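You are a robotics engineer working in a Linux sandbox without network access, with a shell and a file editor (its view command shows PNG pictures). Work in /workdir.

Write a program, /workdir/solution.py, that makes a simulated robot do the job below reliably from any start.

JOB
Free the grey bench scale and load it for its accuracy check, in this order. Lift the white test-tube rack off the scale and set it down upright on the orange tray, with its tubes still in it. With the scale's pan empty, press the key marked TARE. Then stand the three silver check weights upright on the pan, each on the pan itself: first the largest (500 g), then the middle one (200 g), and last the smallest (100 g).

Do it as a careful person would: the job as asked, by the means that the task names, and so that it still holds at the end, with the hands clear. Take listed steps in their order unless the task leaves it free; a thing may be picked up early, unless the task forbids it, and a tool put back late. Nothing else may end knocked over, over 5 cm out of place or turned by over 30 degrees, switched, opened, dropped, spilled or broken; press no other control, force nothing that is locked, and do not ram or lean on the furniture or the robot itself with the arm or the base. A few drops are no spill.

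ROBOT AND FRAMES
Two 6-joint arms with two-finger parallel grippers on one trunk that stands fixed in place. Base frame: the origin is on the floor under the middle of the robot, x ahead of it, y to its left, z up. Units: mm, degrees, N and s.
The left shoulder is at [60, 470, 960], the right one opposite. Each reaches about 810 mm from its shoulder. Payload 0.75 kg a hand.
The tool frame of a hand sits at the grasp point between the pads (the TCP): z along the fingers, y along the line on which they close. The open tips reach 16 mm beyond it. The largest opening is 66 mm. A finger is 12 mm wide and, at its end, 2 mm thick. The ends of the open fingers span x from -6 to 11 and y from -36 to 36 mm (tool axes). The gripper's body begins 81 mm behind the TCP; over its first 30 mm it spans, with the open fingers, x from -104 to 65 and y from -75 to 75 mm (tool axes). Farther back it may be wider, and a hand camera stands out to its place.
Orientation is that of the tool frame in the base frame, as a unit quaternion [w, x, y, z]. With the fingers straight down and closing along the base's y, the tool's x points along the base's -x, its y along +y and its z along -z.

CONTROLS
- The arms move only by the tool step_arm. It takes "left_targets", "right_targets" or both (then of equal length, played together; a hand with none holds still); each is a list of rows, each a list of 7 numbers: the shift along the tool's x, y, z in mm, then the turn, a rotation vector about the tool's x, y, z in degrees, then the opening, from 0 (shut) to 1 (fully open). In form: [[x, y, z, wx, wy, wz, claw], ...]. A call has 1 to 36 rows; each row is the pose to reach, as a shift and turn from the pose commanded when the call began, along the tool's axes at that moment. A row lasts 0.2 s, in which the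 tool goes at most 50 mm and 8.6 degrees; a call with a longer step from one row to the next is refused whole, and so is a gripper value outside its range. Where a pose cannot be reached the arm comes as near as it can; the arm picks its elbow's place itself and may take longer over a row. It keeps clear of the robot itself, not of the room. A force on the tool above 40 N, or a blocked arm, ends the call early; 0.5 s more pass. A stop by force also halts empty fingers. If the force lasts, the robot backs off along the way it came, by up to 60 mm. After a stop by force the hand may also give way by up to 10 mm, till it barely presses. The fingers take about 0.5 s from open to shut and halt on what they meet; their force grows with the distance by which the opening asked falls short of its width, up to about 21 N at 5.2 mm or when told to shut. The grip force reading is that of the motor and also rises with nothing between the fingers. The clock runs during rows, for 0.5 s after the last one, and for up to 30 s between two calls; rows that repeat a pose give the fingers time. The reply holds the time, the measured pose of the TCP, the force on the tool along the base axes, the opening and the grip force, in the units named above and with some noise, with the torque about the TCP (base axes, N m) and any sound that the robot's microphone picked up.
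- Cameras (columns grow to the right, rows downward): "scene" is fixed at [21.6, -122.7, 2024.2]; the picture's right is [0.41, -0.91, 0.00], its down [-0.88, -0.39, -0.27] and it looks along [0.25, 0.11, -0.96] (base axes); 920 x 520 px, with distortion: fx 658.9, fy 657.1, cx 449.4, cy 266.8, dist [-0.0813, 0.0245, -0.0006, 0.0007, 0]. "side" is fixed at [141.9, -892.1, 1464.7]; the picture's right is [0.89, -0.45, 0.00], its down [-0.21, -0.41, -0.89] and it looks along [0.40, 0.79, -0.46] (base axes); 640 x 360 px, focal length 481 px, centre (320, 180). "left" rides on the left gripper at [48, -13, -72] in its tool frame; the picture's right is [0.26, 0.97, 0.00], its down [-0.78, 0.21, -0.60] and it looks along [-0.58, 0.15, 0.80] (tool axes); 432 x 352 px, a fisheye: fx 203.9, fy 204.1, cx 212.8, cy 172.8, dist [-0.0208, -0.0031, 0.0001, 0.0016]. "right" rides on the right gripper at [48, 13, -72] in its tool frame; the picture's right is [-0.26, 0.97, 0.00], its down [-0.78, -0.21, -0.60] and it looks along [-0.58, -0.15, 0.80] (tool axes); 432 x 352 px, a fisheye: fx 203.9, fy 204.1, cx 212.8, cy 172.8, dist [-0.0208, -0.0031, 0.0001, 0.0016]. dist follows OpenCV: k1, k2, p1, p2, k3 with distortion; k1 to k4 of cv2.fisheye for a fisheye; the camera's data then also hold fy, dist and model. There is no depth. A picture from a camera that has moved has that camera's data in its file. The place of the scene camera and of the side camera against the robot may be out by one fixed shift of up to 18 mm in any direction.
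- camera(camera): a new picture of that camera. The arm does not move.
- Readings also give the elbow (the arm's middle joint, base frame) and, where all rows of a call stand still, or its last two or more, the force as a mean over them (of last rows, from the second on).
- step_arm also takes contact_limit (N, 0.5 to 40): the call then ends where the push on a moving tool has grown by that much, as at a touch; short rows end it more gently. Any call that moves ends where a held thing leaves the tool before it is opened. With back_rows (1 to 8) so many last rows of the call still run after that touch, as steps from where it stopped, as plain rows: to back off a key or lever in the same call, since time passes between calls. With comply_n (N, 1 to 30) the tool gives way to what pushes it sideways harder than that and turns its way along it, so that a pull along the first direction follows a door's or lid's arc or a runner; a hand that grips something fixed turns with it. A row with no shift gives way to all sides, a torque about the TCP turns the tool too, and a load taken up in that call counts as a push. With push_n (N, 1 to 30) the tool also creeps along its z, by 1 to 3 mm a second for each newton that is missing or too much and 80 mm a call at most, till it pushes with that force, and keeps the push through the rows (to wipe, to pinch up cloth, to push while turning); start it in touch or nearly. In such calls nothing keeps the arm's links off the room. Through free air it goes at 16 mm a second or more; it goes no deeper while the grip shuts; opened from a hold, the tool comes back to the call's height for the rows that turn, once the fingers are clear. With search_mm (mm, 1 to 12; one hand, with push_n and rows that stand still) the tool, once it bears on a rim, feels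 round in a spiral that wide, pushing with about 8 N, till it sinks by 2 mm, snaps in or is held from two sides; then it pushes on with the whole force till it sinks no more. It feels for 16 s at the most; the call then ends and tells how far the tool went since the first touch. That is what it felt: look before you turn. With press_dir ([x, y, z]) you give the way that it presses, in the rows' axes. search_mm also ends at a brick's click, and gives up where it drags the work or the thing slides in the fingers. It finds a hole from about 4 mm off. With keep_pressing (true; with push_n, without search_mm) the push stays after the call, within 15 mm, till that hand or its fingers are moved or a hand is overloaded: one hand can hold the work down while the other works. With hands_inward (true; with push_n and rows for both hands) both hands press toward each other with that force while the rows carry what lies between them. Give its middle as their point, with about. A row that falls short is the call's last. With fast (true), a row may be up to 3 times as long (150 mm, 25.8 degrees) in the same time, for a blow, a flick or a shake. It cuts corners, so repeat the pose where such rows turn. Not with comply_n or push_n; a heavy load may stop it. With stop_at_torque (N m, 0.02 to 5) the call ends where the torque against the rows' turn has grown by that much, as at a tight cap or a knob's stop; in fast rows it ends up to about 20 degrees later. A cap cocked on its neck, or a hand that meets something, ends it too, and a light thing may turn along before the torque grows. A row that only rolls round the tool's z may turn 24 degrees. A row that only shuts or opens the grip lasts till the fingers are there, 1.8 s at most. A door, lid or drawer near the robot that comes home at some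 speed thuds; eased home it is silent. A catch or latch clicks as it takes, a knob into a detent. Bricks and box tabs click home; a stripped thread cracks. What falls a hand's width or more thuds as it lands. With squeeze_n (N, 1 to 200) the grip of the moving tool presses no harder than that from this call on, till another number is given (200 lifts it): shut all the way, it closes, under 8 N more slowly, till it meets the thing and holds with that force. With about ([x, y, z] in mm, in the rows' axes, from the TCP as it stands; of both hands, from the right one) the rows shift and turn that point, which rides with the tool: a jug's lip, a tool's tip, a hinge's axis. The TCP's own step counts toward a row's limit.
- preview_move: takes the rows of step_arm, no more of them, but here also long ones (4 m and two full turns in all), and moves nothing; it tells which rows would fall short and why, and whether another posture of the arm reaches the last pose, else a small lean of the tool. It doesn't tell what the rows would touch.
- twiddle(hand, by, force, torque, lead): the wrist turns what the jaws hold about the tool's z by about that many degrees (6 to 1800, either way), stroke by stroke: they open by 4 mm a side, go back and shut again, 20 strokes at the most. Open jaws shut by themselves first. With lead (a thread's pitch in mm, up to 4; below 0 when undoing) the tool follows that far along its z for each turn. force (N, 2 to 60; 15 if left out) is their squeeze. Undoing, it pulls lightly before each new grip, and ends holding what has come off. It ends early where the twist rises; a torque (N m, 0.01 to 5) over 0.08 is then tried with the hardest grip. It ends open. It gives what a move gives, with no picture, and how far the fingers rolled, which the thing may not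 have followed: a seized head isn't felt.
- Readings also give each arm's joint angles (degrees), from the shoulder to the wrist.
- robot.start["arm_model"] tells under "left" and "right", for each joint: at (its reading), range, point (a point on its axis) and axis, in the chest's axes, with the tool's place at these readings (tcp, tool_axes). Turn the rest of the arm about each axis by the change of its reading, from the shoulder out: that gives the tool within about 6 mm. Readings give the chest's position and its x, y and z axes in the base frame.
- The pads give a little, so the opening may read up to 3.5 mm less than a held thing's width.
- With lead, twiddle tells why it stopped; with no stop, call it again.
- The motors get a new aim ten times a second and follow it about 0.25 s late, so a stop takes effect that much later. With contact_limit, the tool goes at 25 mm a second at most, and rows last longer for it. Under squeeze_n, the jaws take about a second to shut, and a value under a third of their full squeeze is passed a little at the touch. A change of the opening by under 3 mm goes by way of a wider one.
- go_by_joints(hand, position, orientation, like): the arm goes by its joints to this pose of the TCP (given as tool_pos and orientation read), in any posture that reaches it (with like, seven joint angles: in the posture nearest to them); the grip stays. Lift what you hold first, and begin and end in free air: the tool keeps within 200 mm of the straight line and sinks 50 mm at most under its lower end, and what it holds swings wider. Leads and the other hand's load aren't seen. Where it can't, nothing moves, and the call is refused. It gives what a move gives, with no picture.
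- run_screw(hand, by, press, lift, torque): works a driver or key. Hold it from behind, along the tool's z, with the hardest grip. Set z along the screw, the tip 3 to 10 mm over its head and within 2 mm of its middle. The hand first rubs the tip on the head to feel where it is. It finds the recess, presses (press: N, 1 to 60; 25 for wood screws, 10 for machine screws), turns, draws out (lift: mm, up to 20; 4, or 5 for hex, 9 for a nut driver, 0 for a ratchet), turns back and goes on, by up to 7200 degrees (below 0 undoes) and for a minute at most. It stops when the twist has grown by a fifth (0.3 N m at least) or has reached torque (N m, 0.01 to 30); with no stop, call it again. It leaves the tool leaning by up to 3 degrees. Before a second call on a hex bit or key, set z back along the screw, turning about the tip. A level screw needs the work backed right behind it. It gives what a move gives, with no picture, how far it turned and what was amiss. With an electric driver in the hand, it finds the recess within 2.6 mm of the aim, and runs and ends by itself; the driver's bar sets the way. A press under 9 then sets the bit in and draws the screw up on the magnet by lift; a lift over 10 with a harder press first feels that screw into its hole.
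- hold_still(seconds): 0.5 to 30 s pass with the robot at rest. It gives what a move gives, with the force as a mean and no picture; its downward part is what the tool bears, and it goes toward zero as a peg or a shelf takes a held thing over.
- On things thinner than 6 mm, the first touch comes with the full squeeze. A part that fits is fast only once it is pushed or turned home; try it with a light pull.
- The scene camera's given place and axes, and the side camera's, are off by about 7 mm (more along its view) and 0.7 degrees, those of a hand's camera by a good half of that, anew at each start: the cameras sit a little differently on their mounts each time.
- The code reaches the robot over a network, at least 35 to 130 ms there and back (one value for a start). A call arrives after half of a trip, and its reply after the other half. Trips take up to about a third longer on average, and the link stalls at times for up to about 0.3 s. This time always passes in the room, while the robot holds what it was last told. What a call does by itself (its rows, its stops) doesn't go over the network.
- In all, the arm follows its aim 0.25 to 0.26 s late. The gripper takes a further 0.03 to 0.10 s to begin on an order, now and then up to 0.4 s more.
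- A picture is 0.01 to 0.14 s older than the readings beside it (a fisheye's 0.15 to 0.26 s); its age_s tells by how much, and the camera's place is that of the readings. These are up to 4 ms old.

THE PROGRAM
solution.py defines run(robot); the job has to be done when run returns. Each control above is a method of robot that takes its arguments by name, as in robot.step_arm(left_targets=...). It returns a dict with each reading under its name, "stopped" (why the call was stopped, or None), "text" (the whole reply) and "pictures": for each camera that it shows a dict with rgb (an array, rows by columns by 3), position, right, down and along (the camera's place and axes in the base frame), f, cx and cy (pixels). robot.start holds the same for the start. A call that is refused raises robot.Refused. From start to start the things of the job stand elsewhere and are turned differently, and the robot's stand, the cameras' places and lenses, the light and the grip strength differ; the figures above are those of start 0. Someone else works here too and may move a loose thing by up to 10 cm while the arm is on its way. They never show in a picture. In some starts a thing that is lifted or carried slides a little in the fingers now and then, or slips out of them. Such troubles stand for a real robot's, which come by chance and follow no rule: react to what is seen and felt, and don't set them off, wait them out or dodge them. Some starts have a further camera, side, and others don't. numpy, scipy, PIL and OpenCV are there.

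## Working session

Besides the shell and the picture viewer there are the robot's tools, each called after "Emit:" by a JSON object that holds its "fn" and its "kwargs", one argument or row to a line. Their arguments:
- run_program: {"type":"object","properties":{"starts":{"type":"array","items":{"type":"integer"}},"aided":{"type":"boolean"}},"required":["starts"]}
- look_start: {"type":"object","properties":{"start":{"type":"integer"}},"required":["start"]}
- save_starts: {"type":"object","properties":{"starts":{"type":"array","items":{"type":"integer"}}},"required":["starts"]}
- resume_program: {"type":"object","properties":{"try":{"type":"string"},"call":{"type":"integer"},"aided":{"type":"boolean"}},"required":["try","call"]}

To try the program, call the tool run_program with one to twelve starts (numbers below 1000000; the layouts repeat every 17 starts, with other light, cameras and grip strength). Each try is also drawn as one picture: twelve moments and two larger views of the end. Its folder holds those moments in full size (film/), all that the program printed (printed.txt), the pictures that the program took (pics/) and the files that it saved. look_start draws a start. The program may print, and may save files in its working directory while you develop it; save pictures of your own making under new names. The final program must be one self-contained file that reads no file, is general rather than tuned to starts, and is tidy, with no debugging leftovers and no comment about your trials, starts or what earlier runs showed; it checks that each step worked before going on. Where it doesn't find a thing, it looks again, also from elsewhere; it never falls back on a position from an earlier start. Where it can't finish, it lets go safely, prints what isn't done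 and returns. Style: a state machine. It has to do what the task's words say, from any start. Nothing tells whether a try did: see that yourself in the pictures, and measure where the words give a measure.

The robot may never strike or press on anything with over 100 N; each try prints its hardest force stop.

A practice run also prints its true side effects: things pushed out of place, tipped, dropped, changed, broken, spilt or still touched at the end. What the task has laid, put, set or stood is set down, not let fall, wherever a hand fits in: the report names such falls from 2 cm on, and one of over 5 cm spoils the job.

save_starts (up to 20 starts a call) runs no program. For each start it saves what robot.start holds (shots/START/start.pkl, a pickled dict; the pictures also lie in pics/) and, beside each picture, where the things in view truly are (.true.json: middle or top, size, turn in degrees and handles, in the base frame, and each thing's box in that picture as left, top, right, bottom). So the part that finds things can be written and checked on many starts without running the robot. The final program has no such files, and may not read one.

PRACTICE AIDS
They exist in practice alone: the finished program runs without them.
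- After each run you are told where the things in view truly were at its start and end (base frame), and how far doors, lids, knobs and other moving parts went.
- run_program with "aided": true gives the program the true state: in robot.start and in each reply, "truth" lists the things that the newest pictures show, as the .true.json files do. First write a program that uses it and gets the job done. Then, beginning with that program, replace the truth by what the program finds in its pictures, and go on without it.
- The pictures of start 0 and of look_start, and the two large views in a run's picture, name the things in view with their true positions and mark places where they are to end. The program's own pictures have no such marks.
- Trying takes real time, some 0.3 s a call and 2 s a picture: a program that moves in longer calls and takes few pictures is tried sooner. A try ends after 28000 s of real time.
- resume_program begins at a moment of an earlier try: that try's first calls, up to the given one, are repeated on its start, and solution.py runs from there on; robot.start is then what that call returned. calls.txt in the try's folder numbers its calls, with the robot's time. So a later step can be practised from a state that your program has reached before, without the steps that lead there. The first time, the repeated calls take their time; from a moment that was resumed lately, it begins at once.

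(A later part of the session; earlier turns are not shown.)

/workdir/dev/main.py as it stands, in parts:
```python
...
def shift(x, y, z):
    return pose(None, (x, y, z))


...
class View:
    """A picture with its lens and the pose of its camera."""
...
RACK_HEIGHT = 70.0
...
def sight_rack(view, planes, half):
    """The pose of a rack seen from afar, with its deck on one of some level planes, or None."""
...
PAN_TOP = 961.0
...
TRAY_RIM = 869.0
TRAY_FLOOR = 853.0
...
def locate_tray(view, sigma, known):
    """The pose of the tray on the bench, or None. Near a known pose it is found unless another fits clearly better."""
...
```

View /workdir/dev/b.png

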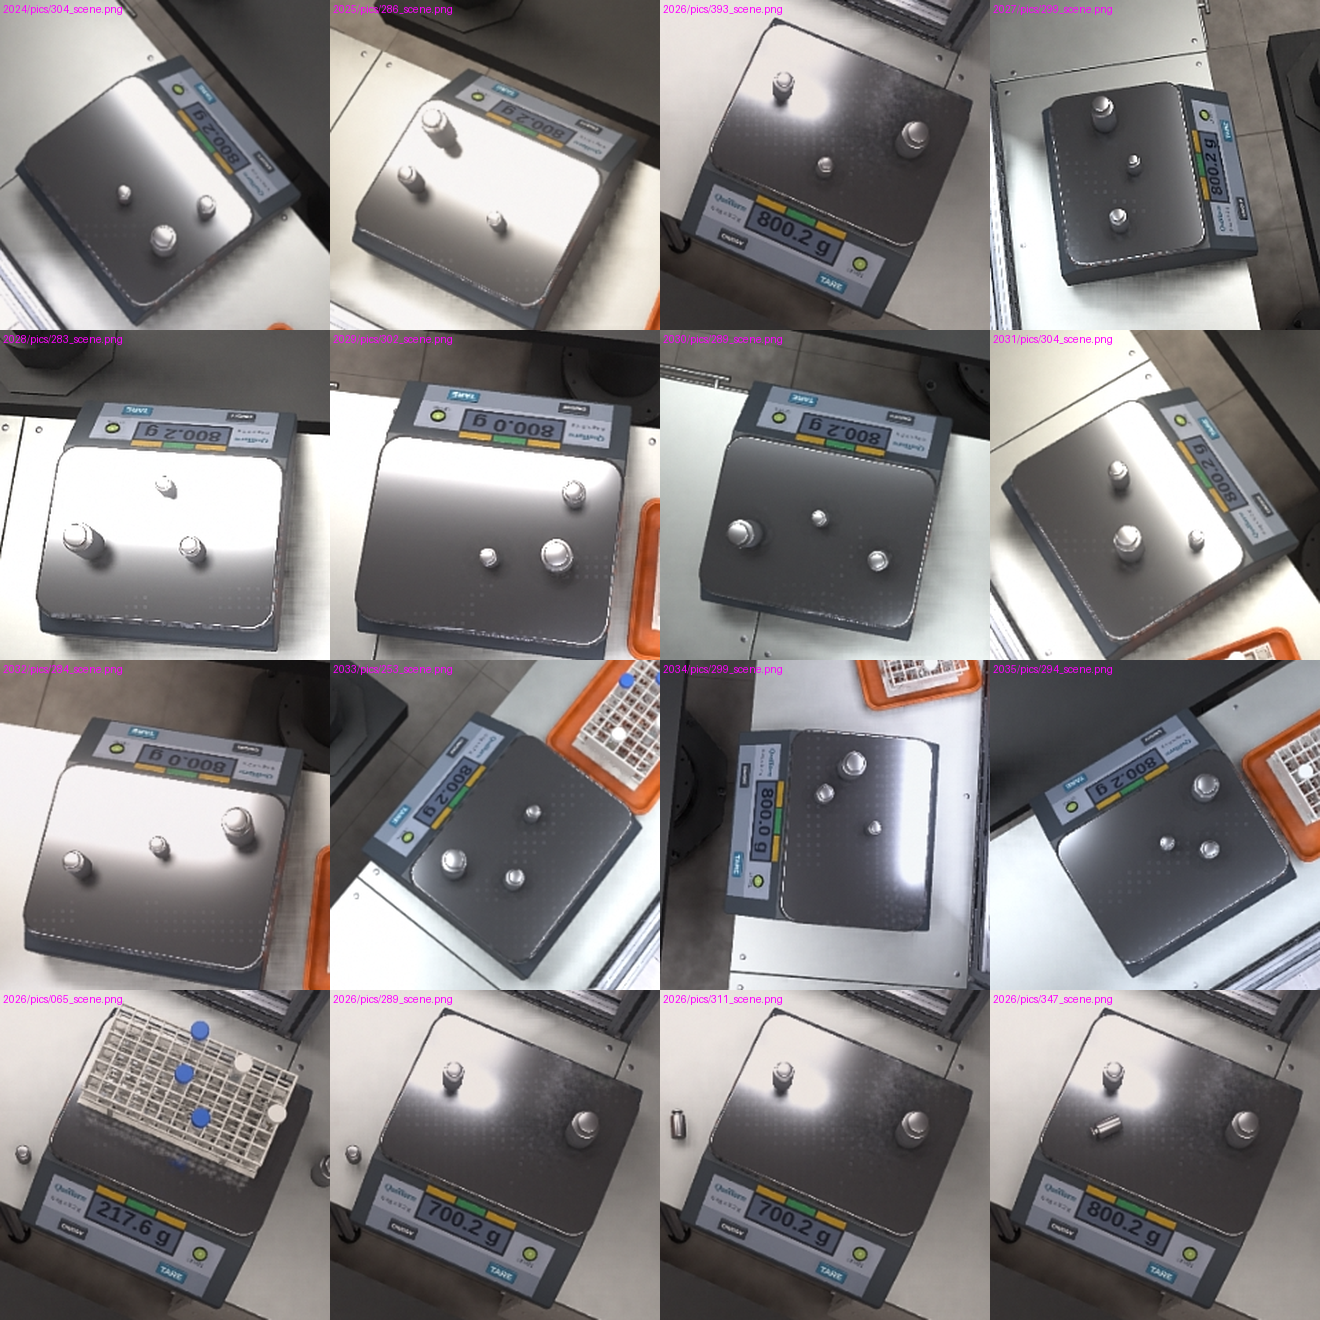

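```bash
cd /workdir/dev; cat parts/a_base.py parts/b_fingers.py
```

```text
"""Free the bench scale, tare it and load it with its three check weights."""
import contextlib
import itertools
from dataclasses import dataclass

import cv2
import numpy as np
from scipy import ndimage
from scipy.optimize import least_squares
from scipy.spatial.transform import Rotation

# ---------------------------------------------------------------- geometry
# Poses are 4 x 4 matrices; lengths are in mm and angles in degrees.


def pose(rotation=None, position=(0, 0, 0)):
    t = np.eye(4)
    if rotation is not None:
        t[:3, :3] = rotation
    t[:3, 3] = position
    return t


def shift(x, y, z):
    return pose(None, (x, y, z))


def turn(x, y, z):
    """The turn given by a rotation vector."""
    return pose(Rotation.from_rotvec([x, y, z], degrees=True).as_matrix())


def level(x, y, z, yaw):
    return shift(x, y, z) @ turn(0, 0, yaw)


def inverse(t):
    return pose(t[:3, :3].T, -t[:3, :3].T @ t[:3, 3])


def apply(t, points):
    return np.asarray(points, float) @ t[:3, :3].T + t[:3, 3]


def carried(frames, points):
    """The points as each of an array of poses carries them."""
    flat = points.reshape(-1, 3) @ np.swapaxes(frames[..., :3, :3], -1, -2) + frames[..., None, :3, 3]
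    return flat.reshape(frames.shape[:-2] + points.shape)


def moved(frames, shifts):
    """Copies of poses, shifted along the base axes."""
    return frames + np.einsum("...i,ij,k->...jk", shifts, np.eye(3, 4), [0, 0, 0, 1])


def twist(t):
    """A pose as shift and rotation vector."""
    return np.r_[t[:3, 3], Rotation.from_matrix(t[:3, :3]).as_rotvec(degrees=True)]


def untwist(v):
    return shift(*v[:3]) @ turn(*v[3:])


def gap(a, b):
    """Distance and angle between two poses."""
    v = twist(inverse(a) @ b)
    return np.linalg.norm(v[:3]), np.linalg.norm(v[3:])


def yaw_of(t):
    return np.degrees(np.arctan2(t[1, 0], t[0, 0]))


def levelled(t):
    return level(*t[:3, 3], yaw_of(t))


def tilt_of(t):
    return np.degrees(np.arccos(np.clip(t[2, 2], -1, 1)))


def wrap(angle, period=360):
    return (angle + period / 2) % period - period / 2


def unit(v):
    return v / (np.linalg.norm(v, axis=-1, keepdims=True) + 1e-9)


def lattice(*axes):
    """All combinations of the given coordinates, as an array of points."""
    return np.stack(np.meshgrid(*axes, indexing="ij"), -1).astype(float)


# ---------------------------------------------------------------- pictures


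class View:
    """A picture with its lens and the pose of its camera."""

    def __init__(self, picture, camera_pose=None, zoom=1):
        self.fisheye = picture.get("model") == "fisheye"
        self.rgb = cv2.resize(picture["rgb"], None, fx=zoom, fy=zoom, interpolation=cv2.INTER_CUBIC).astype(np.float32)
        self.grey = self.rgb.mean(2)
        self.focal = zoom * np.array([picture["f"], picture.get("fy", picture["f"])])
        self.centre = zoom * np.array([picture["cx"], picture["cy"]]) + (zoom - 1) / 2
        self.dist = np.array(picture.get("dist", [0.0] * 5), float)
        axes = np.array([picture["right"], picture["down"], picture["along"]]).T
        stated = pose(Rotation.from_matrix(axes).as_matrix(), picture["position"])
        self.pose = stated if camera_pose is None else camera_pose
        self.clear = np.ones(self.grey.shape, np.float32)
        if self.fisheye:
            rows, cols = np.indices(self.grey.shape)
            self.clear[np.hypot(cols - self.centre[0], rows - self.centre[1]) > self.focal[0]] = 0

    def lens(self, points):
        """Pixels of points given in the camera's own frame."""
        xy, z, k = points[..., :2], points[..., 2:], self.dist
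        if self.fisheye:
            r = np.linalg.norm(xy, axis=-1, keepdims=True) + 1e-9
            a = np.minimum(np.arctan2(r, z), 1.5)
            s = a * a
            xy = xy / r * a * (1 + s * (k[0] + s * (k[1] + s * (k[2] + s * k[3]))))
        else:
            xy = np.clip(xy / np.maximum(z, 1e-3), -1.6, 1.6)
            s = (xy * xy).sum(-1, keepdims=True)
            cross = 2 * xy.prod(-1, keepdims=True)
            xy = (xy * (1 + s * (k[0] + s * (k[1] + s * k[4])))
                  + cross * k[[2, 3]] + (s + 2 * xy * xy) * k[[3, 2]])
        return xy * self.focal + self.centre

    def pixels(self, points, frame=None):
        """Pixels of points given in the base frame, or in the frame of a thing."""
        to_camera = inverse(self.pose) if frame is None else inverse(self.pose) @ frame
        return self.lens(apply(to_camera, points))

    def sample(self, image, pixels):
        """Values of an image at pixels; zero outside it."""
        flat = pixels.reshape(-1, 2).astype(np.float32)
        padded = np.resize(flat, (len(flat) // 1024 + 1, 1024, 2))
        values = cv2.remap(image, padded, None, cv2.INTER_LINEAR)
        return values.reshape(-1, *image.shape[2:])[:len(flat)].reshape(pixels.shape[:-1] + image.shape[2:])

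    def hide(self, points, frame=None, margin=2):
        """Marks what lies behind a convex thing as out of view."""
        hull = cv2.convexHull(self.pixels(points, frame).reshape(-1, 2).round().astype(np.int32))
        cv2.fillConvexPoly(self.clear, hull, 0)
        cv2.polylines(self.clear, [hull], True, 0, 2 * margin + 1)

    def shows(self, pixels):
        return self.sample(self.clear, pixels) > 0.99


LEVEL = [10, 10, 0.1, 0.01, 0.01, 3]  # the spread of a pose whose height is known and which stands level


def fit_pose(residuals, start, sigma):
    """The pose near start with the least residuals; sigma holds the spread of its six parts."""
    sigma = np.array(sigma, float)

    def cost(v):
        return np.r_[residuals(start @ untwist(v * sigma)), v]

    return start @ untwist(least_squares(cost, np.zeros(6), loss="soft_l1", max_nfev=15).x * sigma)


def normals(view, frame, points, tangents):
    """Unit normals, in the picture, of lines that pass through points."""
    along = unit(view.pixels(points + tangents, frame) - view.pixels(points, frame))
    return along[..., ::-1] * [1, -1]


class Edges:
    """The edges in an image, for matching an outline: an array of line pieces, each given by its two ends.

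    Where the edges are signed, the brighter side lies to the left of each piece."""

    def __init__(self, view, image, faint, signed=True):
        self.view, self.power = view, 1 if signed else 2
        dx, dy = (ndimage.gaussian_filter(image, 0.7, order=order) / faint for order in ((0, 1), (1, 0)))
        steep = np.hypot(dx, dy) + 1e-6
        sharp = np.maximum(steep - 0.9 * cv2.GaussianBlur(steep, (0, 0), 2.5), 0)  # soft shadows drop out
        field = ((dx + 1j * dy) / steep) ** self.power * sharp / (sharp + 1)
        self.field = cv2.GaussianBlur(np.dstack([field.real, field.imag]).astype(np.float32), (0, 0), 0.7)

    def project(self, pieces):
        """Middles, unit normals and lengths of line pieces in the picture."""
        ends = self.view.pixels(pieces)
        along = ends[..., 1, :] - ends[..., 0, :]
        return ends.mean(-2), unit(along)[..., ::-1] * [1, -1], np.linalg.norm(along, axis=-1)

    def response(self, pixels, normal):
        wanted = (normal @ [1, 1j]) ** self.power
        field = self.view.sample(self.field, pixels)
        return field[..., 0] * wanted.real + field[..., 1] * wanted.imag

    def match(self, pieces):
        """How well outlines agree with the edges, up to 1, and the share of each that is in view."""
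        pixels, normal, length = self.project(pieces)
        seen = length * self.view.shows(pixels)
        return (self.response(pixels, normal) * seen).sum(-1) / (seen.sum(-1) + 5), seen.sum(-1) / length.sum(-1)

    def refine(self, outline, start, sigma, reaches):
        """The pose near start in which an outline, given as a function of the pose, lies best on the edges."""
        frame = start
        for reach in reaches:
            pieces = apply(inverse(frame), outline(frame))
            pixels, normal, length = self.project(apply(frame, pieces))
            offsets = np.linspace(-1, 1, 33)[:, None]
            tries = pixels + reach * offsets[..., None] * normal
            response = self.response(tries, normal)
            best = (response * (1 - 0.25 * offsets ** 2)).argmax(0), np.arange(len(pixels))
            weight = (3 * np.maximum(response[best], 0) * self.view.shows(tries).all(0)
                      * np.sqrt(np.minimum(length / 6, 1)))
            frame = fit_pose(lambda t: ((self.project(apply(t, pieces))[0] - tries[best]) * normal).sum(1) * weight,
                             start, sigma)
        return frame


def polygon(corners, step):
    """The outline through corners and back to the first, in pieces no longer than step."""
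    corners = np.array(corners, float)
    points = np.concatenate([np.linspace(a, b, int(np.ceil(np.linalg.norm(b - a) / step)), endpoint=False)
                             for a, b in zip(corners, np.roll(corners, -1, 0))])
    return np.stack([points, np.roll(points, -1, 0)], 1)


def rectangle(x0, x1, y0, y1, z, step):
    """The outline of a bright rectangle."""
    return polygon([(x0, y0, z), (x1, y0, z), (x1, y1, z), (x0, y1, z)], step)


def flattened(view, image, plane, half, step):
    """An image as it lies on a plane: its values, which of them are in view, and their places on the plane."""
    places = lattice(*[np.arange(-h, h + 0.1, step) for h in half], [0])[:, :, 0]
    pixels = view.pixels(places, plane)
    return view.sample(image, pixels), view.shows(pixels), places


def best_stamp(flat, places, stamp, yaws):
    """The score and pose on the plane at which a pattern, given as a function of x and y, best fits a flat image."""
    step = places[1, 0, 0] - places[0, 0, 0]
    patch = lattice(*[np.arange(-int(200 / step), int(200 / step) + 1) * step] * 2, [0])[:, :, 0]
    found = []
    for yaw in yaws:
        kernel = stamp(*np.abs(apply(turn(0, 0, -yaw), patch)[..., :2]).transpose(2, 0, 1)).astype(np.float32)
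        scores = cv2.filter2D(flat.astype(np.float32), -1, kernel / np.abs(kernel).sum(),
                              borderType=cv2.BORDER_CONSTANT)
        found.append((scores.max(), level(*places.reshape(-1, 3)[scores.argmax()], yaw)))
    return max(found, key=lambda f: f[0])


# ---------------------------------------------------------------- the fingers in a hand's picture

FULL_OPENING = 66.0
TIP = np.array([3.9, 0.0, 15.5])  # between the finger ends, in the tool frame
PADS = TIP - [0, 0, 6]  # where they hold a weight


def finger_section(behind, opening):
    """Corners of the finger on the +y side, so far behind its end: inner back, inner front, outer front, outer back."""
    back, front = -0.75 - 0.347 * behind, 8.66 + 0.208 * behind
    inner, outer = opening / 2 + 0.091 * behind, opening / 2 + 1.5 + 0.411 * behind
    z = TIP[2] - behind
    return np.array([[back, inner, z], [front, inner, z], [front, outer, z], [back, outer, z]])


def mask_fingers(view, tool, opening):
    """Marks what the fingers hide as out of view."""
    sections = np.array([finger_section(behind, opening) for behind in (0, 15, 30, 42, 55, 70, 85)])
    sections[4:, 1:3, 0] += 9  # the knuckle
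    for side, k in itertools.product((1, -1), range(len(sections) - 1)):
        view.hide(sections[k:k + 2] * [1, side, 1], tool)


def finger_outline(opening):
    """Points on the outline of both fingers as the hand's camera sees it, and the lines' directions."""
    root, end, far = (finger_section(behind, opening) for behind in (0, 2, 40))
    edges = [(end[0], far[0], 10), (end[2], far[2] * 0.7 + end[2] * 0.3, 8),
             (root[0] + [2, 0, 0], root[1] - [3, 0, 0], 5)]
    points = np.concatenate([np.linspace(a, b, n) for a, b, n in edges])
    tangents = np.concatenate([np.tile(unit(b - a), (n, 1)) for a, b, n in edges])
    return np.r_[points, points * [1, -1, 1]], np.r_[tangents, tangents * [1, -1, 1]]


def calibrate_mount(picture, stated, opening):
    """The camera's pose in the tool frame, found from the fingers' outline, and the share of it that was seen."""
    view = View(picture, stated)
    root = ndimage.gaussian_filter(np.sqrt(view.grey), 0.7)
    points, tangents = finger_outline(opening)
    cores = np.c_[np.full(len(points), 2.5), np.sign(points[:, 1]) * (opening / 2 + 5), np.full(len(points), -8)]
    normal = normals(view, np.eye(4), points, tangents)
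    normal *= np.sign(((view.pixels(points) - view.pixels(cores)) * normal).sum(1))[:, None]

    def edge(pixels):
        rise = view.sample(root, pixels + 0.8 * normal) - view.sample(root, pixels - 0.8 * normal)
        return rise * (view.sample(root, pixels - 2.5 * normal) < 11)

    steps = lattice(*[np.arange(-12, 12.1)] * 3).reshape(-1, 3)
    scores = np.clip(edge(view.pixels(points + steps[:, None])), -1, 2).mean(1) - 0.0005 * (steps ** 2).sum(1)
    tool = shift(*steps[scores.argmax()])
    for reach in (3, 2):
        tries = view.pixels(points, tool) + np.arange(-reach, reach + 0.1, 0.2)[:, None, None] * normal
        rise = edge(tries)
        found, weight = tries[rise.argmax(0), np.arange(len(points))], np.clip(rise.max(0) / 2, 0, 1) ** 2
        tool = fit_pose(lambda t: ((view.pixels(points, t) - found) * normal).sum(1) * weight / 0.3,
                        tool, [4, 4, 4, 0.2, 0.2, 0.2])
    return inverse(tool) @ stated, np.mean(edge(view.pixels(points, tool)) > 1)
```

```bash
cd /workdir/dev; cat parts/c_rack.py parts/n_room.py
```

```text
# ---------------------------------------------------------------- the rack
# Its frame lies in the middle of the top deck, with y along its length.

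RACK_PITCH = np.array([20.8, 19.83])
RACK_CELLS = np.array([6, 12])
RACK_HALF = RACK_PITCH * RACK_CELLS / 2
RACK_HEIGHT = 70.0


def deck_bars(margin=0):
    """Middles and directions of the bar pieces between the crossings of the top deck."""
    middles, tangents = [], []
    for axis in (0, 1):
        lines = [np.arange(-n / 2 - margin, n / 2 + margin + 0.1) for n in RACK_CELLS]
        lines[axis] = lines[axis][:-1] + 0.5
        xy = lattice(*lines).reshape(-1, 2) * RACK_PITCH
        middles.append(np.c_[xy, np.zeros(len(xy))])
        tangents.append(np.tile(np.eye(3)[axis], (len(xy), 1)))
    return np.concatenate(middles), np.concatenate(tangents)


def find_bars(view, rack, middles, tangents, reach):
    """Looks across each bar piece for a bright line: gives its place, its contrast and if it is in view."""
    across = np.cross(tangents, [0, 0, 1])
    offsets = np.arange(-reach - 4, reach + 4.1, 0.25)
    points = (middles[:, None, None] + across[:, None, None] * offsets[:, None, None]
              + tangents[:, None, None] * np.linspace(-6, 6, 7)[:, None])
    pixels = view.pixels(points, rack)
    profile = ndimage.gaussian_filter1d(view.sample(view.grey, pixels).mean(2), 2, axis=1)
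    ridge = profile[:, 16:-16] - np.maximum(profile[:, 2:-30], profile[:, 30:-2])
    best = ridge.argmax(1)
    contrast = ridge.max(1) * (best > 0) * (best < ridge.shape[1] - 1)
    width = np.abs(((pixels[:, -1, 3] - pixels[:, 0, 3]) * normals(view, rack, middles, tangents)).sum(1))
    seen = view.shows(pixels[:, 12:-12:4]).all((1, 2)) & (width / np.ptp(offsets) > 0.3)
    return middles + across * offsets[16 + best, None], contrast, seen


def align_deck(view, start, sigma, reaches):
    """Refines a pose of the rack on the bars of its top deck."""
    rack, (middles, tangents) = start, deck_bars()
    for reach in reaches:
        found, contrast, seen = find_bars(view, rack, middles, tangents, reach)
        weight = np.clip(contrast / 20, 0, 1) * seen / 0.4
        pixels, normal = view.pixels(found, rack), normals(view, rack, found, tangents)
        rack = fit_pose(lambda t: ((view.pixels(middles, t) - pixels) * normal).sum(1) * weight, start, sigma)
    return rack


def deck_ridges(view, rack, half):
    """Points of bright lines in the plane of the top deck: those along y, and those along x."""
    plane = lattice(np.arange(-half[0], half[0]), np.arange(-half[1], half[1]), [0])[:, :, 0]
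    pixels = view.pixels(plane, rack)
    flat = view.sample(view.grey, pixels)
    seen = ndimage.minimum_filter(view.shows(pixels), 9, mode="constant")
    for axis in (0, 1):
        smooth = ndimage.gaussian_filter(flat, np.roll([0.7, 2.5], axis))
        ridge = (smooth - np.maximum(np.roll(smooth, 4, axis), np.roll(smooth, -4, axis))) * seen
        crest = (ridge == ndimage.maximum_filter1d(ridge, 7, axis)) & (ridge > 5)
        crest &= np.indices(crest.shape)[1 - axis] % 4 == 0
        yield plane[crest], np.minimum(ridge[crest], 30)


def lock_on_grid(view, rack, lean, rise):
    """Poses near a guess in which the bright lines repeat best with the pitch of the deck, each after its score."""
    eye = apply(inverse(rack), view.pose[:3, 3])
    leans = np.linspace(-lean, lean, 2 * int(lean / 1.5) + 1)
    turns = Rotation.from_rotvec(lattice(leans, leans, leans).reshape(-1, 3), degrees=True).as_matrix()
    heights = np.arange(max(eye[2] - rise, 50), max(eye[2] + rise, 50) + 1, 3.0)
    waves = []
    for axis, (points, weight) in enumerate(deck_ridges(view, rack, RACK_HALF + 25)):
        rays = np.einsum("tij,pj->tip", turns, points - eye)
        slope = (-2 * np.pi / RACK_PITCH[axis] * rays[:, axis] / rays[:, 2]).astype(np.float32)
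        waves.append(np.stack([np.cos(slope * np.float32(h)) @ weight + 1j * (np.sin(slope * np.float32(h)) @ weight)
                               for h in heights], 1))
    power = (np.abs(waves[0]) * np.abs(waves[1])).reshape(*[len(leans)] * 3, -1)
    peaks = np.flatnonzero(power == ndimage.maximum_filter(power, 3))
    for peak in peaks[np.argsort(-power.flat[peaks])[:3]]:
        t, h = divmod(peak, len(heights))
        xy = np.array([-np.angle(wave[t, h]) for wave in waves]) / (2 * np.pi) * RACK_PITCH
        xy += np.round((eye[:2] - xy) / RACK_PITCH) * RACK_PITCH
        yield power.flat[peak], rack @ shift(*eye) @ pose(turns[t].T) @ shift(*-xy, -heights[h])


def count_cells(view, rack, reach):
    """Moves a pose by whole cells till its outline is the deck's; gives its score and the pose."""
    middles, tangents = deck_bars(reach + 1)
    _, contrast, seen = find_bars(view, rack, middles, tangents, 1.5)
    evidence = (np.clip(contrast / 16, 0, 1) - 0.4) * seen
    steps = lattice(*[np.arange(-reach, reach + 1)] * 2).reshape(-1, 2) * RACK_PITCH
    scores = (np.abs(middles[None, :, :2] - steps[:, None]) < RACK_HALF + 1).all(2) @ evidence
    return scores.max(), rack @ shift(*steps[scores.argmax()], 0)


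def deck_evidence(view, rack):
    """The share of the deck's bars in view that show where a pose has them."""
    _, contrast, seen = find_bars(view, rack, *deck_bars(), 1.2)
    return (np.clip(contrast / 12, 0, 1) * seen).sum() / (seen.sum() + 3)


def deck_candidates(view, guesses, lean, rise):
    locks = sorted((lock for guess in guesses for lock in lock_on_grid(view, guess, lean, rise)),
                   key=lambda lock: -lock[0])
    return [align_deck(view, rack, [10, 10, 10, 3, 3, 3], [4, 2.5]) for _, rack in locks[:2 + int(len(guesses) ** 0.6)]]


def locate_rack(view, guesses, lean, rise):
    """The pose of the rack in a hand's picture, some degrees and cells off one of some guesses, or None."""
    found = [count_cells(view, rack, 6) for rack in deck_candidates(view, guesses, lean, rise)]
    score, rack = max(found, key=lambda f: f[0])
    rack = align_deck(view, rack, [10, 10, 10, 3, 3, 3], [3, 2])
    return rack if score > 11 and deck_evidence(view, rack) > 0.58 else None


def search_rack(view, guess, pivot):
    """The pose of a rack that may have dropped from a guess, and swung and tilted far about a pivot; or None."""
    arm = shift(*apply(inverse(guess), pivot)[:2], 0)
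    for angles in ((range(-60, 61, 12), [0], [0]), (range(-48, 49, 12), range(-24, 25, 12), (-10, 0, 10))):
        swings = [turn(0, 0, yaw) @ turn(tilt, 0, 0) @ turn(0, roll, 0)
                  for yaw, tilt, roll in itertools.product(*angles)]
        rack = locate_rack(view, [guess @ arm @ swing @ inverse(arm) for swing in swings], 6, 57)
        if rack is not None:
            return rack
    return None


def track_rack(view, guess, tool):
    """The pose of the rack whose end at the tool is within half a cell of a guess, or None."""
    end = (inverse(guess) @ tool)[:3, 3] * [1, 1, 0]
    found = [align_deck(view, guess, [3, 3, 3, 1, 1, 1], [5, 3, 2])]
    for rack in deck_candidates(view, [guess], 7.5, 12):
        cells = np.round((apply(inverse(rack) @ guess, end) - end)[:2] / RACK_PITCH)
        found.append(rack @ shift(*cells * RACK_PITCH, 0))
    evidence = np.array([deck_evidence(view, rack) for rack in found])
    evidence[0] += 0.1
    return found[evidence.argmax()] if evidence.max() > 0.58 else None


def rack_stamp(x, y):
    on_bar = np.maximum(np.cos(2 * np.pi * x / RACK_PITCH[0]), np.cos(2 * np.pi * y / RACK_PITCH[1])) > 0.8
    outside = np.maximum(x - RACK_HALF[0], y - RACK_HALF[1])
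    return np.select([outside < 2, outside < 24], [on_bar - 0.4, -0.1 * on_bar])


def sight_rack(view, planes, half):
    """The pose of a rack seen from afar, with its deck on one of some level planes, or None."""
    lines = np.clip(cv2.morphologyEx(view.grey, cv2.MORPH_TOPHAT, np.ones((7, 7))), 0, 40)
    found = []
    for plane in planes:
        flat, seen, places = flattened(view, lines, plane, half, 2.5)
        score, place = best_stamp(flat * seen, places, rack_stamp, np.arange(-90, 90, 2))
        found.append((score, plane @ place))
    score, rack = count_cells(view, align_deck(view, max(found, key=lambda f: f[0])[1], LEVEL, [3, 2]), 2)
    return levelled(align_deck(view, rack, LEVEL, [2])) if score > 25 else None


# ---------------------------------------------------------------- what is known of the bench

BENCH = 850.0
BENCH_DEPTH = 392.0  # up to the frame behind it
RECESS = (150.0, -300.0, -28.0)  # the free bench beside the frame's last post: its depth, and its sides from the post
WHOLE_BENCH = (400, 1150)  # half the length and width of the area in which things are sought
PAN_TOP = 961.0
PAN_HALF = np.array([105.0, 140.0])
TRAY_HALF = np.array([103.2, 154.2])
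TRAY_RIM = 869.0
TRAY_FLOOR = 853.0
KEY = shift(-181, -69, -57) @ turn(0, -35, 0)  # the face of the TARE key in the frame of the pan
SCALE_BLOCK = (-200, -147, BENCH - PAN_TOP), (122, 147, -14)
RACK_BLOCK = (-64, -123, -RACK_HEIGHT), (64, 123, 0)
TUBES_BLOCK = RACK_BLOCK[0], (64, 123, 55)  # the rack with its tubes
WEIGHTS = {"large": (37.0, 69.0), "middle": (27.0, 51.0), "small": (21.0, 40.0)}  # diameter and height


def weight_block(size):
    diameter, height = WEIGHTS[size]
    return (-diameter / 2, -diameter / 2, 0), (diameter / 2, diameter / 2, height)


def lying(size, yaw):
    """The pose of a weight on its side, with its knob toward a yaw and the middle of its body over the origin."""
    diameter, height = WEIGHTS[size]
    return level(0, 0, diameter / 2, yaw) @ turn(0, 90, 0) @ shift(0, 0, -0.4 * height)


def stands(weight):
    return tilt_of(weight) < 45


def at_rest(weight):
    """A weight's pose with its axis set plumb or level."""
    if stands(weight):
        return shift(*weight[:3, 3])
    return level(*weight[:3, 3], yaw_of(weight @ turn(0, -90, 0))) @ turn(0, 90, 0)


def turned_about(size, weight, yaws):
    """Poses of a lying weight as it is turned about its middle."""
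    middle = apply(weight, [0, 0, 0.4 * WEIGHTS[size][1]])
    return np.array([level(*middle, yaw) @ shift(*-middle) @ weight for yaw in yaws])


class Room:
    """The poses of the things as last seen; None or missing where they are not known."""

    def __init__(self):
        self.pan = self.tray = self.rack = None
        self.weights = {}
        self.front = None  # x of the bench's front edge
        self.post = None  # y of the frame's last post; till it is known, the frame is taken to have no end

    def solids(self, without=()):
        """Everything that a hand has to keep off, as convex solids."""
        origin = (0, 0, 0)
        if self.front is None:
            return [block_planes(shift(0, 0, 1090), origin, origin)[2:3],
                    block_planes(shift(520, 0, 0), origin, origin)[3:4]]
        back = shift(self.front + BENCH_DEPTH, 0, BENCH)
        slope = block_planes(self.pan @ KEY, origin, origin)[2]
        named = {"bench": block_planes(back, origin, origin)[2:3],
                 "frame": block_planes(back, origin, origin)[3:4],
                 "switch box": block_planes(back, (-30, -2000, 250), (50, 2000, 342)),
                 "scale": np.vstack([block_planes(self.pan, *SCALE_BLOCK), slope]),
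                 "pan": block_planes(self.pan, (*-PAN_HALF, -30), (*PAN_HALF, 0))}
        if self.post is not None:
            depth, right, left = np.add(RECESS, [0, self.post, self.post])
            named |= {"frame": block_planes(back, (0, left, 0), origin)[3:5],
                      "switch box": block_planes(back, (-30, left, 250), (50, 2000, 342)),
                      "rear": block_planes(back, (depth, 0, 0), origin)[3:4],
                      "side": block_planes(back, origin, (0, right, 0))[[1, 3]]}
        if self.tray is not None:
            named["tray"] = block_planes(self.tray, (*-TRAY_HALF, -50), (*TRAY_HALF, 0))
        if self.rack is not None:
            named["rack"] = block_planes(self.rack, *TUBES_BLOCK)
        named.update({size: block_planes(place, *weight_block(size)) for size, place in self.weights.items()})
        return [planes for name, planes in named.items() if name not in without]

    def hazard(self, points):
        """How bad it would be to lose a load at points: by its fall, and by what is near."""
        beside = (np.abs(apply(inverse(self.pan), points)[..., :2]) - PAN_HALF).max(-1)
        factor = 1 + np.maximum(self.front + 120 - points[..., 0], 0) / 50 + 1.5 * (np.abs(beside - 25) < 45)
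        if self.rack_on_tray():
            factor += 3 * (np.abs(apply(inverse(self.tray), points)[..., :2]) < TRAY_HALF + 10).all(-1)
        else:
            for weight in self.weights.values():
                factor += 3 * np.clip(3 - np.linalg.norm((points - weight[:3, 3])[..., :2], axis=-1) / 60, 0, 1)
        return factor * (np.abs(points[..., 2] - np.interp(beside, [-25, 0], [PAN_TOP, BENCH])) + 20) / 100

    def bench_points(self, step, margin=8):
        """Points all over the bench on both sides of the scale, a margin off its edges, the scale and the tray."""
        points = lattice(self.front + np.arange(margin, BENCH_DEPTH - margin, step),
                         self.pan[1, 3] + np.arange(-620, 620, step), [BENCH]).reshape(-1, 3)
        if self.post is not None:
            depth, right, left = RECESS
            recess = lattice(np.arange(0, depth, step) - margin, np.arange(right + margin, left - margin, step), [0])
            points = np.r_[points, recess.reshape(-1, 3) + [self.front + BENCH_DEPTH, self.post, BENCH]]
        for frame, (low, high) in ((self.pan, SCALE_BLOCK), (self.tray, (-TRAY_HALF, TRAY_HALF))):
            local = apply(inverse(frame), points)[:, :2]
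            points = points[((local + margin < low[:2]) | (local - margin > high[:2])).any(1)]
        return points

    def pan_points(self, step):
        return apply(self.pan, lattice(*[np.arange(-half, half, step) for half in PAN_HALF], [0]).reshape(-1, 3))

    def beds(self):
        """The two poses in which the rack stands in the middle of the tray."""
        return [self.tray @ level(0, 0, TRAY_FLOOR + RACK_HEIGHT - TRAY_RIM, yaw) for yaw in (0, 180)]

    def rack_on_tray(self):
        if self.rack is None or self.tray is None:
            return False
        corners = apply(inverse(self.beds()[0]) @ self.rack, lattice([-1, 1], [-1, 1], [0]) * [*RACK_HALF, 0])
        return bool((np.abs(corners) < [*TRAY_HALF - 10, 12]).all())

    def bears_rack(self):
        """Whether the rack stands firmly on the pan, or lower down."""
        x, y, z = apply(inverse(self.pan), self.rack[:3, 3])
        on_pan = abs(z - RACK_HEIGHT) < 8 and (np.abs([x, y]) < PAN_HALF - 20).all()
        return tilt_of(self.rack) < 4 and on_pan or self.rack[2, 3] < TRAY_RIM + RACK_HEIGHT

    def on_pan(self, size):
        """Whether a weight stands upright on the pan."""
        if size not in self.weights or not stands(self.weights[size]):
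            return False
        foot = (inverse(self.pan) @ self.weights[size])[:3, 3]
        return bool((np.abs(foot) < [*PAN_HALF - WEIGHTS[size][0] / 2, 10]).all())
```

```bash
cd /workdir/dev; cat parts/o_find.py; cat mk.sh
```

```text
# ---------------------------------------------------------------- finding the tray
# Its frame lies in the middle of its rim, with y along its length.

TRAY_CORNER = 20.0


def on_bench(tray):
    return level(*tray[:2, 3], TRAY_RIM, yaw_of(tray))


def tray_outline(tray):
    arcs = [apply(shift(*(TRAY_HALF - TRAY_CORNER) * signs, -2) @ turn(0, 0, 90 * k + angle), [TRAY_CORNER, 0, 0])
            for k, signs in enumerate([(1, 1), (-1, 1), (-1, -1), (1, -1)]) for angle in (0, 30, 60, 90)]
    return apply(tray, polygon(arcs, 10))


def orangeness(view):
    white = np.median(view.rgb[view.rgb[..., 2] >= np.percentile(view.rgb[..., 2], 85)], 0) + 1
    red, green, blue = np.moveaxis(view.rgb * (white.mean() / white), -1, 0)
    return np.clip((red - blue) / (red + 25), 0, 0.65) * (green > blue - 10)


def track_tray(view, guess, offsets, sigma, needed=2):
    """How much of the tray's outline is found near a guess, tried at some offsets each way, and its pose or None.

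    So many of its two directions have to show, and all in view to agree."""
    edges = Edges(view, orangeness(view), 0.015)
    fits = [edges.refine(tray_outline, guess @ shift(x, y, 0), sigma, [14, 7, 3]) for x in offsets for y in offsets]
    score, tray = max(((np.multiply(*edges.match(tray_outline(fit))), fit) for fit in fits), key=lambda f: f[0])
    runs = np.abs(unit(np.diff(tray_outline(np.eye(4)), axis=1)[:, 0]))
    agreement, share = np.transpose([edges.match(tray_outline(tray)[runs[:, axis] > 0.5]) for axis in (0, 1)])
    return (score, tray) if (agreement > 0.25).sum() >= max(needed, (share > 0.04).sum()) else (0, None)


def tray_stamp(x, y):
    outside = np.maximum(x - TRAY_HALF[0], y - TRAY_HALF[1])
    return np.select([outside < -24, outside < 0, outside < 20], [0.2, 1, -1])


def locate_tray(view, sigma, known):
    """The pose of the tray on the bench, or None. Near a known pose it is found unless another fits clearly better."""
    plane = shift(500, 0, TRAY_RIM)
    flat, seen, places = flattened(view, orangeness(view), plane, WHOLE_BENCH, 4)
    fit, place = best_stamp(np.clip(flat / 0.15 - 1, -0.5, 1) * seen, places, tray_stamp, np.arange(-90, 90, 3))
    offsets = (0, -40, 40) if view.fisheye else [0]
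    score, tray = track_tray(view, plane @ place, offsets, sigma) if fit > 0.2 else (0, None)
    if known is None:
        return tray
    near_score, near = track_tray(view, known, (0, -22, 22), sigma)
    if near_score >= 0.85 * score:
        return near
    return tray if tray[:3, 0] @ known[:3, 0] > 0 else tray @ turn(0, 0, 180)


# ---------------------------------------------------------------- finding the scale
# It is known by the panel with its keys. Its frame lies in the middle of the pan's top.

PANEL = np.concatenate([rectangle(-16, 64.3, -49.8, 195, -2.5, 12),  # the label
                        rectangle(-9, 9, -20, 20, 0, 7)[:, ::-1],  # TARE
                        rectangle(-9, 9, 123, 164, 0, 8)[:, ::-1],  # ON/OFF
                        rectangle(22.5, 65, 7.5, 136.5, -1, 12)[:, ::-1],  # the display
                        rectangle(65.5, 76.7, 10, 134.5, -1.5, 12)])  # the lamps


def panel_outline(key):
    return apply(key, PANEL)


def panel_guesses(view, plane, half, depth):
    """Sets of poses of the TARE key: one for each spot that has its teal, or the green of the middle lamp."""
    red, green, blue = np.moveaxis(view.rgb, -1, 0)
    for hue, mark in ((np.minimum(green, blue) - red, np.zeros(3)),
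                      (green - np.maximum(red, blue), np.array([71, 72, -1.5]))):
        marks = moved(plane, KEY[:3, :3] @ mark)
        flat, seen, places = flattened(view, hue / (green + 15), marks, half, 2)
        tint = ndimage.gaussian_filter(flat * seen, 4)
        peaks = np.flatnonzero((tint == ndimage.maximum_filter(tint, 15)) & (tint > 0.03))
        turned = np.array([turn(0, 0, yaw) @ pose(KEY[:3, :3]) @ shift(*-mark) for yaw in np.arange(-30, 31, 2)])
        for spot in apply(marks, places.reshape(-1, 3)[peaks[np.argsort(-tint.flat[peaks])[:20]]]):
            nearer = np.arange(-2 * depth, 2 * depth + 1, 5)[:, None] * unit(spot - view.pose[:3, 3])
            shifts = lattice([-4, 0, 4], np.arange(-9, 10, 3), [0]).reshape(-1, 1, 3) + nearer
            yield moved(turned[:, None], spot + shifts.reshape(-1, 3)).reshape(-1, 4, 4)


def locate_scale(view, plane, half, sigma):
    """The pose of the scale whose TARE key lies near a plane, or None."""
    edges, rough, found = Edges(view, np.sqrt(view.grey), 0.1), [], [(0.3, None)]
    for keys in panel_guesses(view, plane, half, sigma[2]):
        scores = np.multiply(*edges.match(carried(keys, PANEL[::2])))
        rough.append((scores.max(), keys[scores.argmax()]))
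    for _, key in sorted(rough, key=lambda f: -f[0])[:4]:
        key = edges.refine(panel_outline, key, sigma, [6, 4, 2.5, 2])
        agreement, share = edges.match(panel_outline(key))
        found.append((agreement * np.sqrt(share), key @ inverse(KEY)))
    return max(found, key=lambda f: f[0])[1]


def locate_front(view, pan):
    """The x of the bench's front edge, the last long line before the pan at which the picture brightens; or None."""
    line, places = rectangle(0, 1, -600, 600, 0, 15)[-80:], pan[0, 3] + np.arange(-340, -120)
    frames = np.array([[level(x, pan[1, 3], BENCH, yaw) for yaw in np.linspace(-1.5, 1.5, 13)] for x in places])
    agreement = Edges(view, np.sqrt(view.grey), 0.4).match(carried(frames, line))[0].max(1)
    return max(places[(agreement == ndimage.maximum_filter1d(agreement, 15)) & (agreement > 0.23)], default=None)


def locate_post(view, guess):
    """The y of the frame's last post, known by its green button, which lies to either side of a guess; or None."""
    red, green, blue = np.moveaxis(view.rgb, -1, 0)
    greenness = (green - np.maximum(red, blue)) / (green + 15)
    flat, seen, places = flattened(view, greenness, shift(*guess) @ turn(0, 90, 0), (30, 300), 2)
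    tint = ndimage.uniform_filter(flat * seen, 9)
    return guess[1] + places[tint > 0.7 * tint.max(), 1].mean() if tint.max() > 0.13 else None


# ---------------------------------------------------------------- finding the weights
# The frame of a weight lies in the middle of its foot, with z along its axis.

SHOULDER, KNOB = 0.755, 0.935  # as shares of its height


def weight_outline(size, frames, eye):
    """The lines that a weight shows from an eye, for an array of its poses; hidden pieces have no length."""
    diameter, height = WEIGHTS[size]
    foot, axis = frames[..., None, :3, 3], frames[..., None, :3, 2]
    above = ((eye - foot) * axis).sum(-1, keepdims=True)
    aside = eye - foot - above * axis
    out, away = unit(aside), np.linalg.norm(aside, axis=-1, keepdims=True) + 1e-6
    across = np.cross(axis, out)

    def line(radius, z, angles):
        points = foot + height * z * axis + diameter * radius * (np.cos(angles) * out + np.sin(angles) * across)
        return np.stack([points[..., :-1, :], points[..., 1:, :]], -2)

    def past_disc(pieces, radius, z):
        """Line pieces, less those that a disc across the axis hides."""
        middles, centre = pieces.mean(-2), foot + height * z * axis
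        ray = eye - middles
        share = ((centre - middles) * axis).sum(-1, keepdims=True) / ((ray * axis).sum(-1, keepdims=True) + 1e-6)
        hidden = (share[..., 0] > 0) & (np.linalg.norm(middles + share * ray - centre, axis=-1) < radius * diameter)
        pieces[hidden] = middles[hidden][:, None]
        return pieces

    limb, span = np.arccos(np.minimum(diameter / 2 / away, 1)), np.linspace(-1, 1, 17)[:, None]
    sides = [line(0.5, np.linspace(0.02, 0.7, 7)[:, None], side * limb) for side in (-1, 1)]
    sole = line(0.5, 0, span * np.where(above < 0, np.pi, limb))
    shoulder = line(0.485, SHOULDER, span * np.where(above > SHOULDER * height, np.pi, limb))
    slope = np.arctan((0.37 * diameter - away * np.cos(span * np.pi)) / (above - KNOB * height + 1e-6))
    knob = line(0.287 + 0.085 * np.cos(slope), KNOB + 0.045 * np.sin(slope), span * np.pi)  # on its rounded rim
    return np.concatenate([*sides, sole, past_disc(shoulder, 0.4, KNOB), past_disc(knob, 0.52, SHOULDER)], -3)


def rate_weight(edges, size, frames):
    """How well each of many poses of a weight is borne out by the edges."""
    scores = []
    for chunk in np.array_split(frames, len(frames) // 500 + 1):
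        agreement, share = edges.match(weight_outline(size, chunk, edges.view.pose[:3, 3]))
        scores.append(agreement * np.sqrt(share))
    return np.concatenate(scores)


def shows_neck(edges, size, frames):
    """Which of many poses of a weight have edges where its neck would be."""
    busy = cv2.blur(np.linalg.norm(edges.field, axis=-1), (9, 9))
    necks = carried(frames, np.array([0, 0, 0.8 * WEIGHTS[size][1]]))
    return edges.view.sample(busy, edges.view.pixels(necks)) > 0.12


def weight_candidates(edges, size, frames, spread, count):
    """The scores and refined poses of the best few of many poses of a weight, each at another place.

    The spread tells how unsure they are along the bench, in height and in tilt."""
    along, up, tilt = spread
    diameter, height = WEIGHTS[size]

    def outline(frame):
        return weight_outline(size, frame, edges.view.pose[:3, 3])

    def explained(frame):
        """The length of edge that a pose accounts for, which tells at which end the knob is."""
        return (edges.match(outline(frame))[0] - 0.15) * edges.project(outline(frame))[2].sum()

    middles, scores, found = carried(frames, np.array([0, 0, height / 2])), rate_weight(edges, size, frames), []
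    while len(found) < count and scores.max(initial=0) > 0:
        best = scores.argmax()
        near = np.linalg.norm(middles - middles[best], axis=1) < diameter
        reversed_scores = scores * near * (frames[:, :3, 2] @ frames[best, :3, 2] < -0.9)
        starts = frames[[best, reversed_scores.argmax()] if reversed_scores.max() > 0 else [best]]
        sigma = [along, along, up, tilt, tilt, 0.01] if stands(starts[0]) else [up, along, along, 5, tilt, 0.01]
        frame = max((edges.refine(outline, start, sigma, [3, 2]) for start in starts), key=explained)
        found.append((rate_weight(edges, size, frame[None])[0], frame))
        scores[near] = 0
    return found


def weight_edges(view):
    return Edges(view, np.sqrt(view.grey), 0.05, signed=False)


def locate_weight(view, size, guess, reach, least):
    """The pose of a weight in a hand's picture, or None if no weight or one of another size is there."""
    edges, steps = weight_edges(view), np.arange(-reach, reach + 0.1, 1.5)
    yaws = np.add.outer([0, 180], range(-14, 15, 7)).flat
    guesses = guess[None] if stands(guess) else turned_about(size, guess, yaws)
    frames = moved(guesses[:, None], lattice(steps, steps, [-4, 0, 4]).reshape(-1, 3)).reshape(-1, 4, 4)
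    facing = frames[:, :3, 2] @ unit((view.pose - guess)[:3, 3]) > 0.65  # the knob's plain face then hides the neck
    likely = frames[facing | shows_neck(edges, size, frames)]
    score, found = max(weight_candidates(edges, size, likely, (3, 2, 1.5), 2) + [(least, None)], key=lambda f: f[0])
    if found is None:
        return None
    frames = frames[np.linalg.norm((frames - found)[:, :2, 3], axis=1) < 20]
    rivals = [rate_weight(edges, other, frames).max(initial=0) for other in WEIGHTS if other != size]
    return found if score > max(rivals) else None


def sight_weights(view, frames, misses):
    """The weights seen from afar, by size; frames holds their possible poses, misses the places tried in vain."""
    edges, options = weight_edges(view), []
    for size, poses in frames.items():
        options.append([(0.34 if view.fisheye else 0.25, size, None)])
        for score, place in weight_candidates(edges, size, poses[shows_neck(edges, size, poses)], (2, 0.1, 0.1), 6):
            tried = sum(name == size and gap(place, other)[0] < 15 for name, other in misses)
            options[-1].append((score - 0.08 * tried, size, place))

    def apart(a, b):
        first, second = (unit(apply(place, [0, 0, 0.6 * WEIGHTS[size][1]]) - view.pose[:3, 3])
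                         for _, size, place in (a, b))
        return np.linalg.norm(first - second) * gap(view.pose, a[2])[0] > 0.45 * (WEIGHTS[a[1]][0] + WEIGHTS[b[1]][0])

    for choice in sorted(itertools.product(*options), key=lambda choice: -sum(option[0] for option in choice)):
        seen = [option for option in choice if option[2] is not None]
        if all(apart(a, b) for a, b in itertools.combinations(seen, 2)):
            return {size: place for _, size, place in seen}
cat /workdir/dev/parts/*.py > /workdir/dev/main.py
```

```bash
cd /workdir; nproc; ls -d runs/* | wc -l; ls runs | sed 's/_.*//' | uniq -c | tr '\n' ' '; cat > dev/tubes_data.py <<'EOF'
"""Rack poses in the first and last scene pictures of past tries."""
import sys, glob, json, pickle, os
os.environ['OMP_NUM_THREADS']='1'; os.environ['OPENBLAS_NUM_THREADS']='1'
sys.path.insert(0,'/workdir/dev')
from main import *
from PIL import Image
from multiprocessing import Pool
cv2.setNumThreads(1)
def load(f):
    pic=json.load(open(f[:-4]+'.json')); pic['rgb']=np.array(Image.open(f).convert('RGB')); return pic
def one(d):
    fs=sorted(glob.glob(d+'/pics/*_scene.png'))
    if len(fs)<4: return []
    v=View(load(fs[1]),zoom=2)
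    tray=locate_tray(v,[20,20,20,.01,.01,5],None)
    if tray is None: return []
    err=tray[2,3]-TRAY_RIM; out=[]
    for f,z in ((fs[1],PAN_TOP),(fs[-1],TRAY_FLOOR)):
        v=View(load(f),zoom=2); v.pose=shift(0,0,-err)@v.pose
        rack=sight_rack(v,[shift(480,0,z+RACK_HEIGHT)],(300,1100))
        out.append((f,v.pose,rack))
    return out
if __name__=='__main__':
    ds=[d for d in sorted(glob.glob('/workdir/runs/0*')) if int(d.split('/')[-1][:3])>=22]
    with Pool(os.cpu_count()) as p: r=p.map(one,ds,1)
    pickle.dump(r,open('/workdir/dev/tubes.pkl','wb')); print(len(r))
EOF
time python dev/tubes_data.py
```

```text
2
195
      1 002       1 003       2 005       1 006       1 007       4 008       2 009       1 010       6 011       2 012       4 013       8 014       4 015       4 016       9 017       4 018       2 019       8 020      12 021      12 022      12 023       1 024       1 025      12 026      12 027      12 028       1 029      12 030      12 031      12 032       8 033      12 034 119
real	5m30.681s
user	10m8.253s
sys	0m6.967s
```

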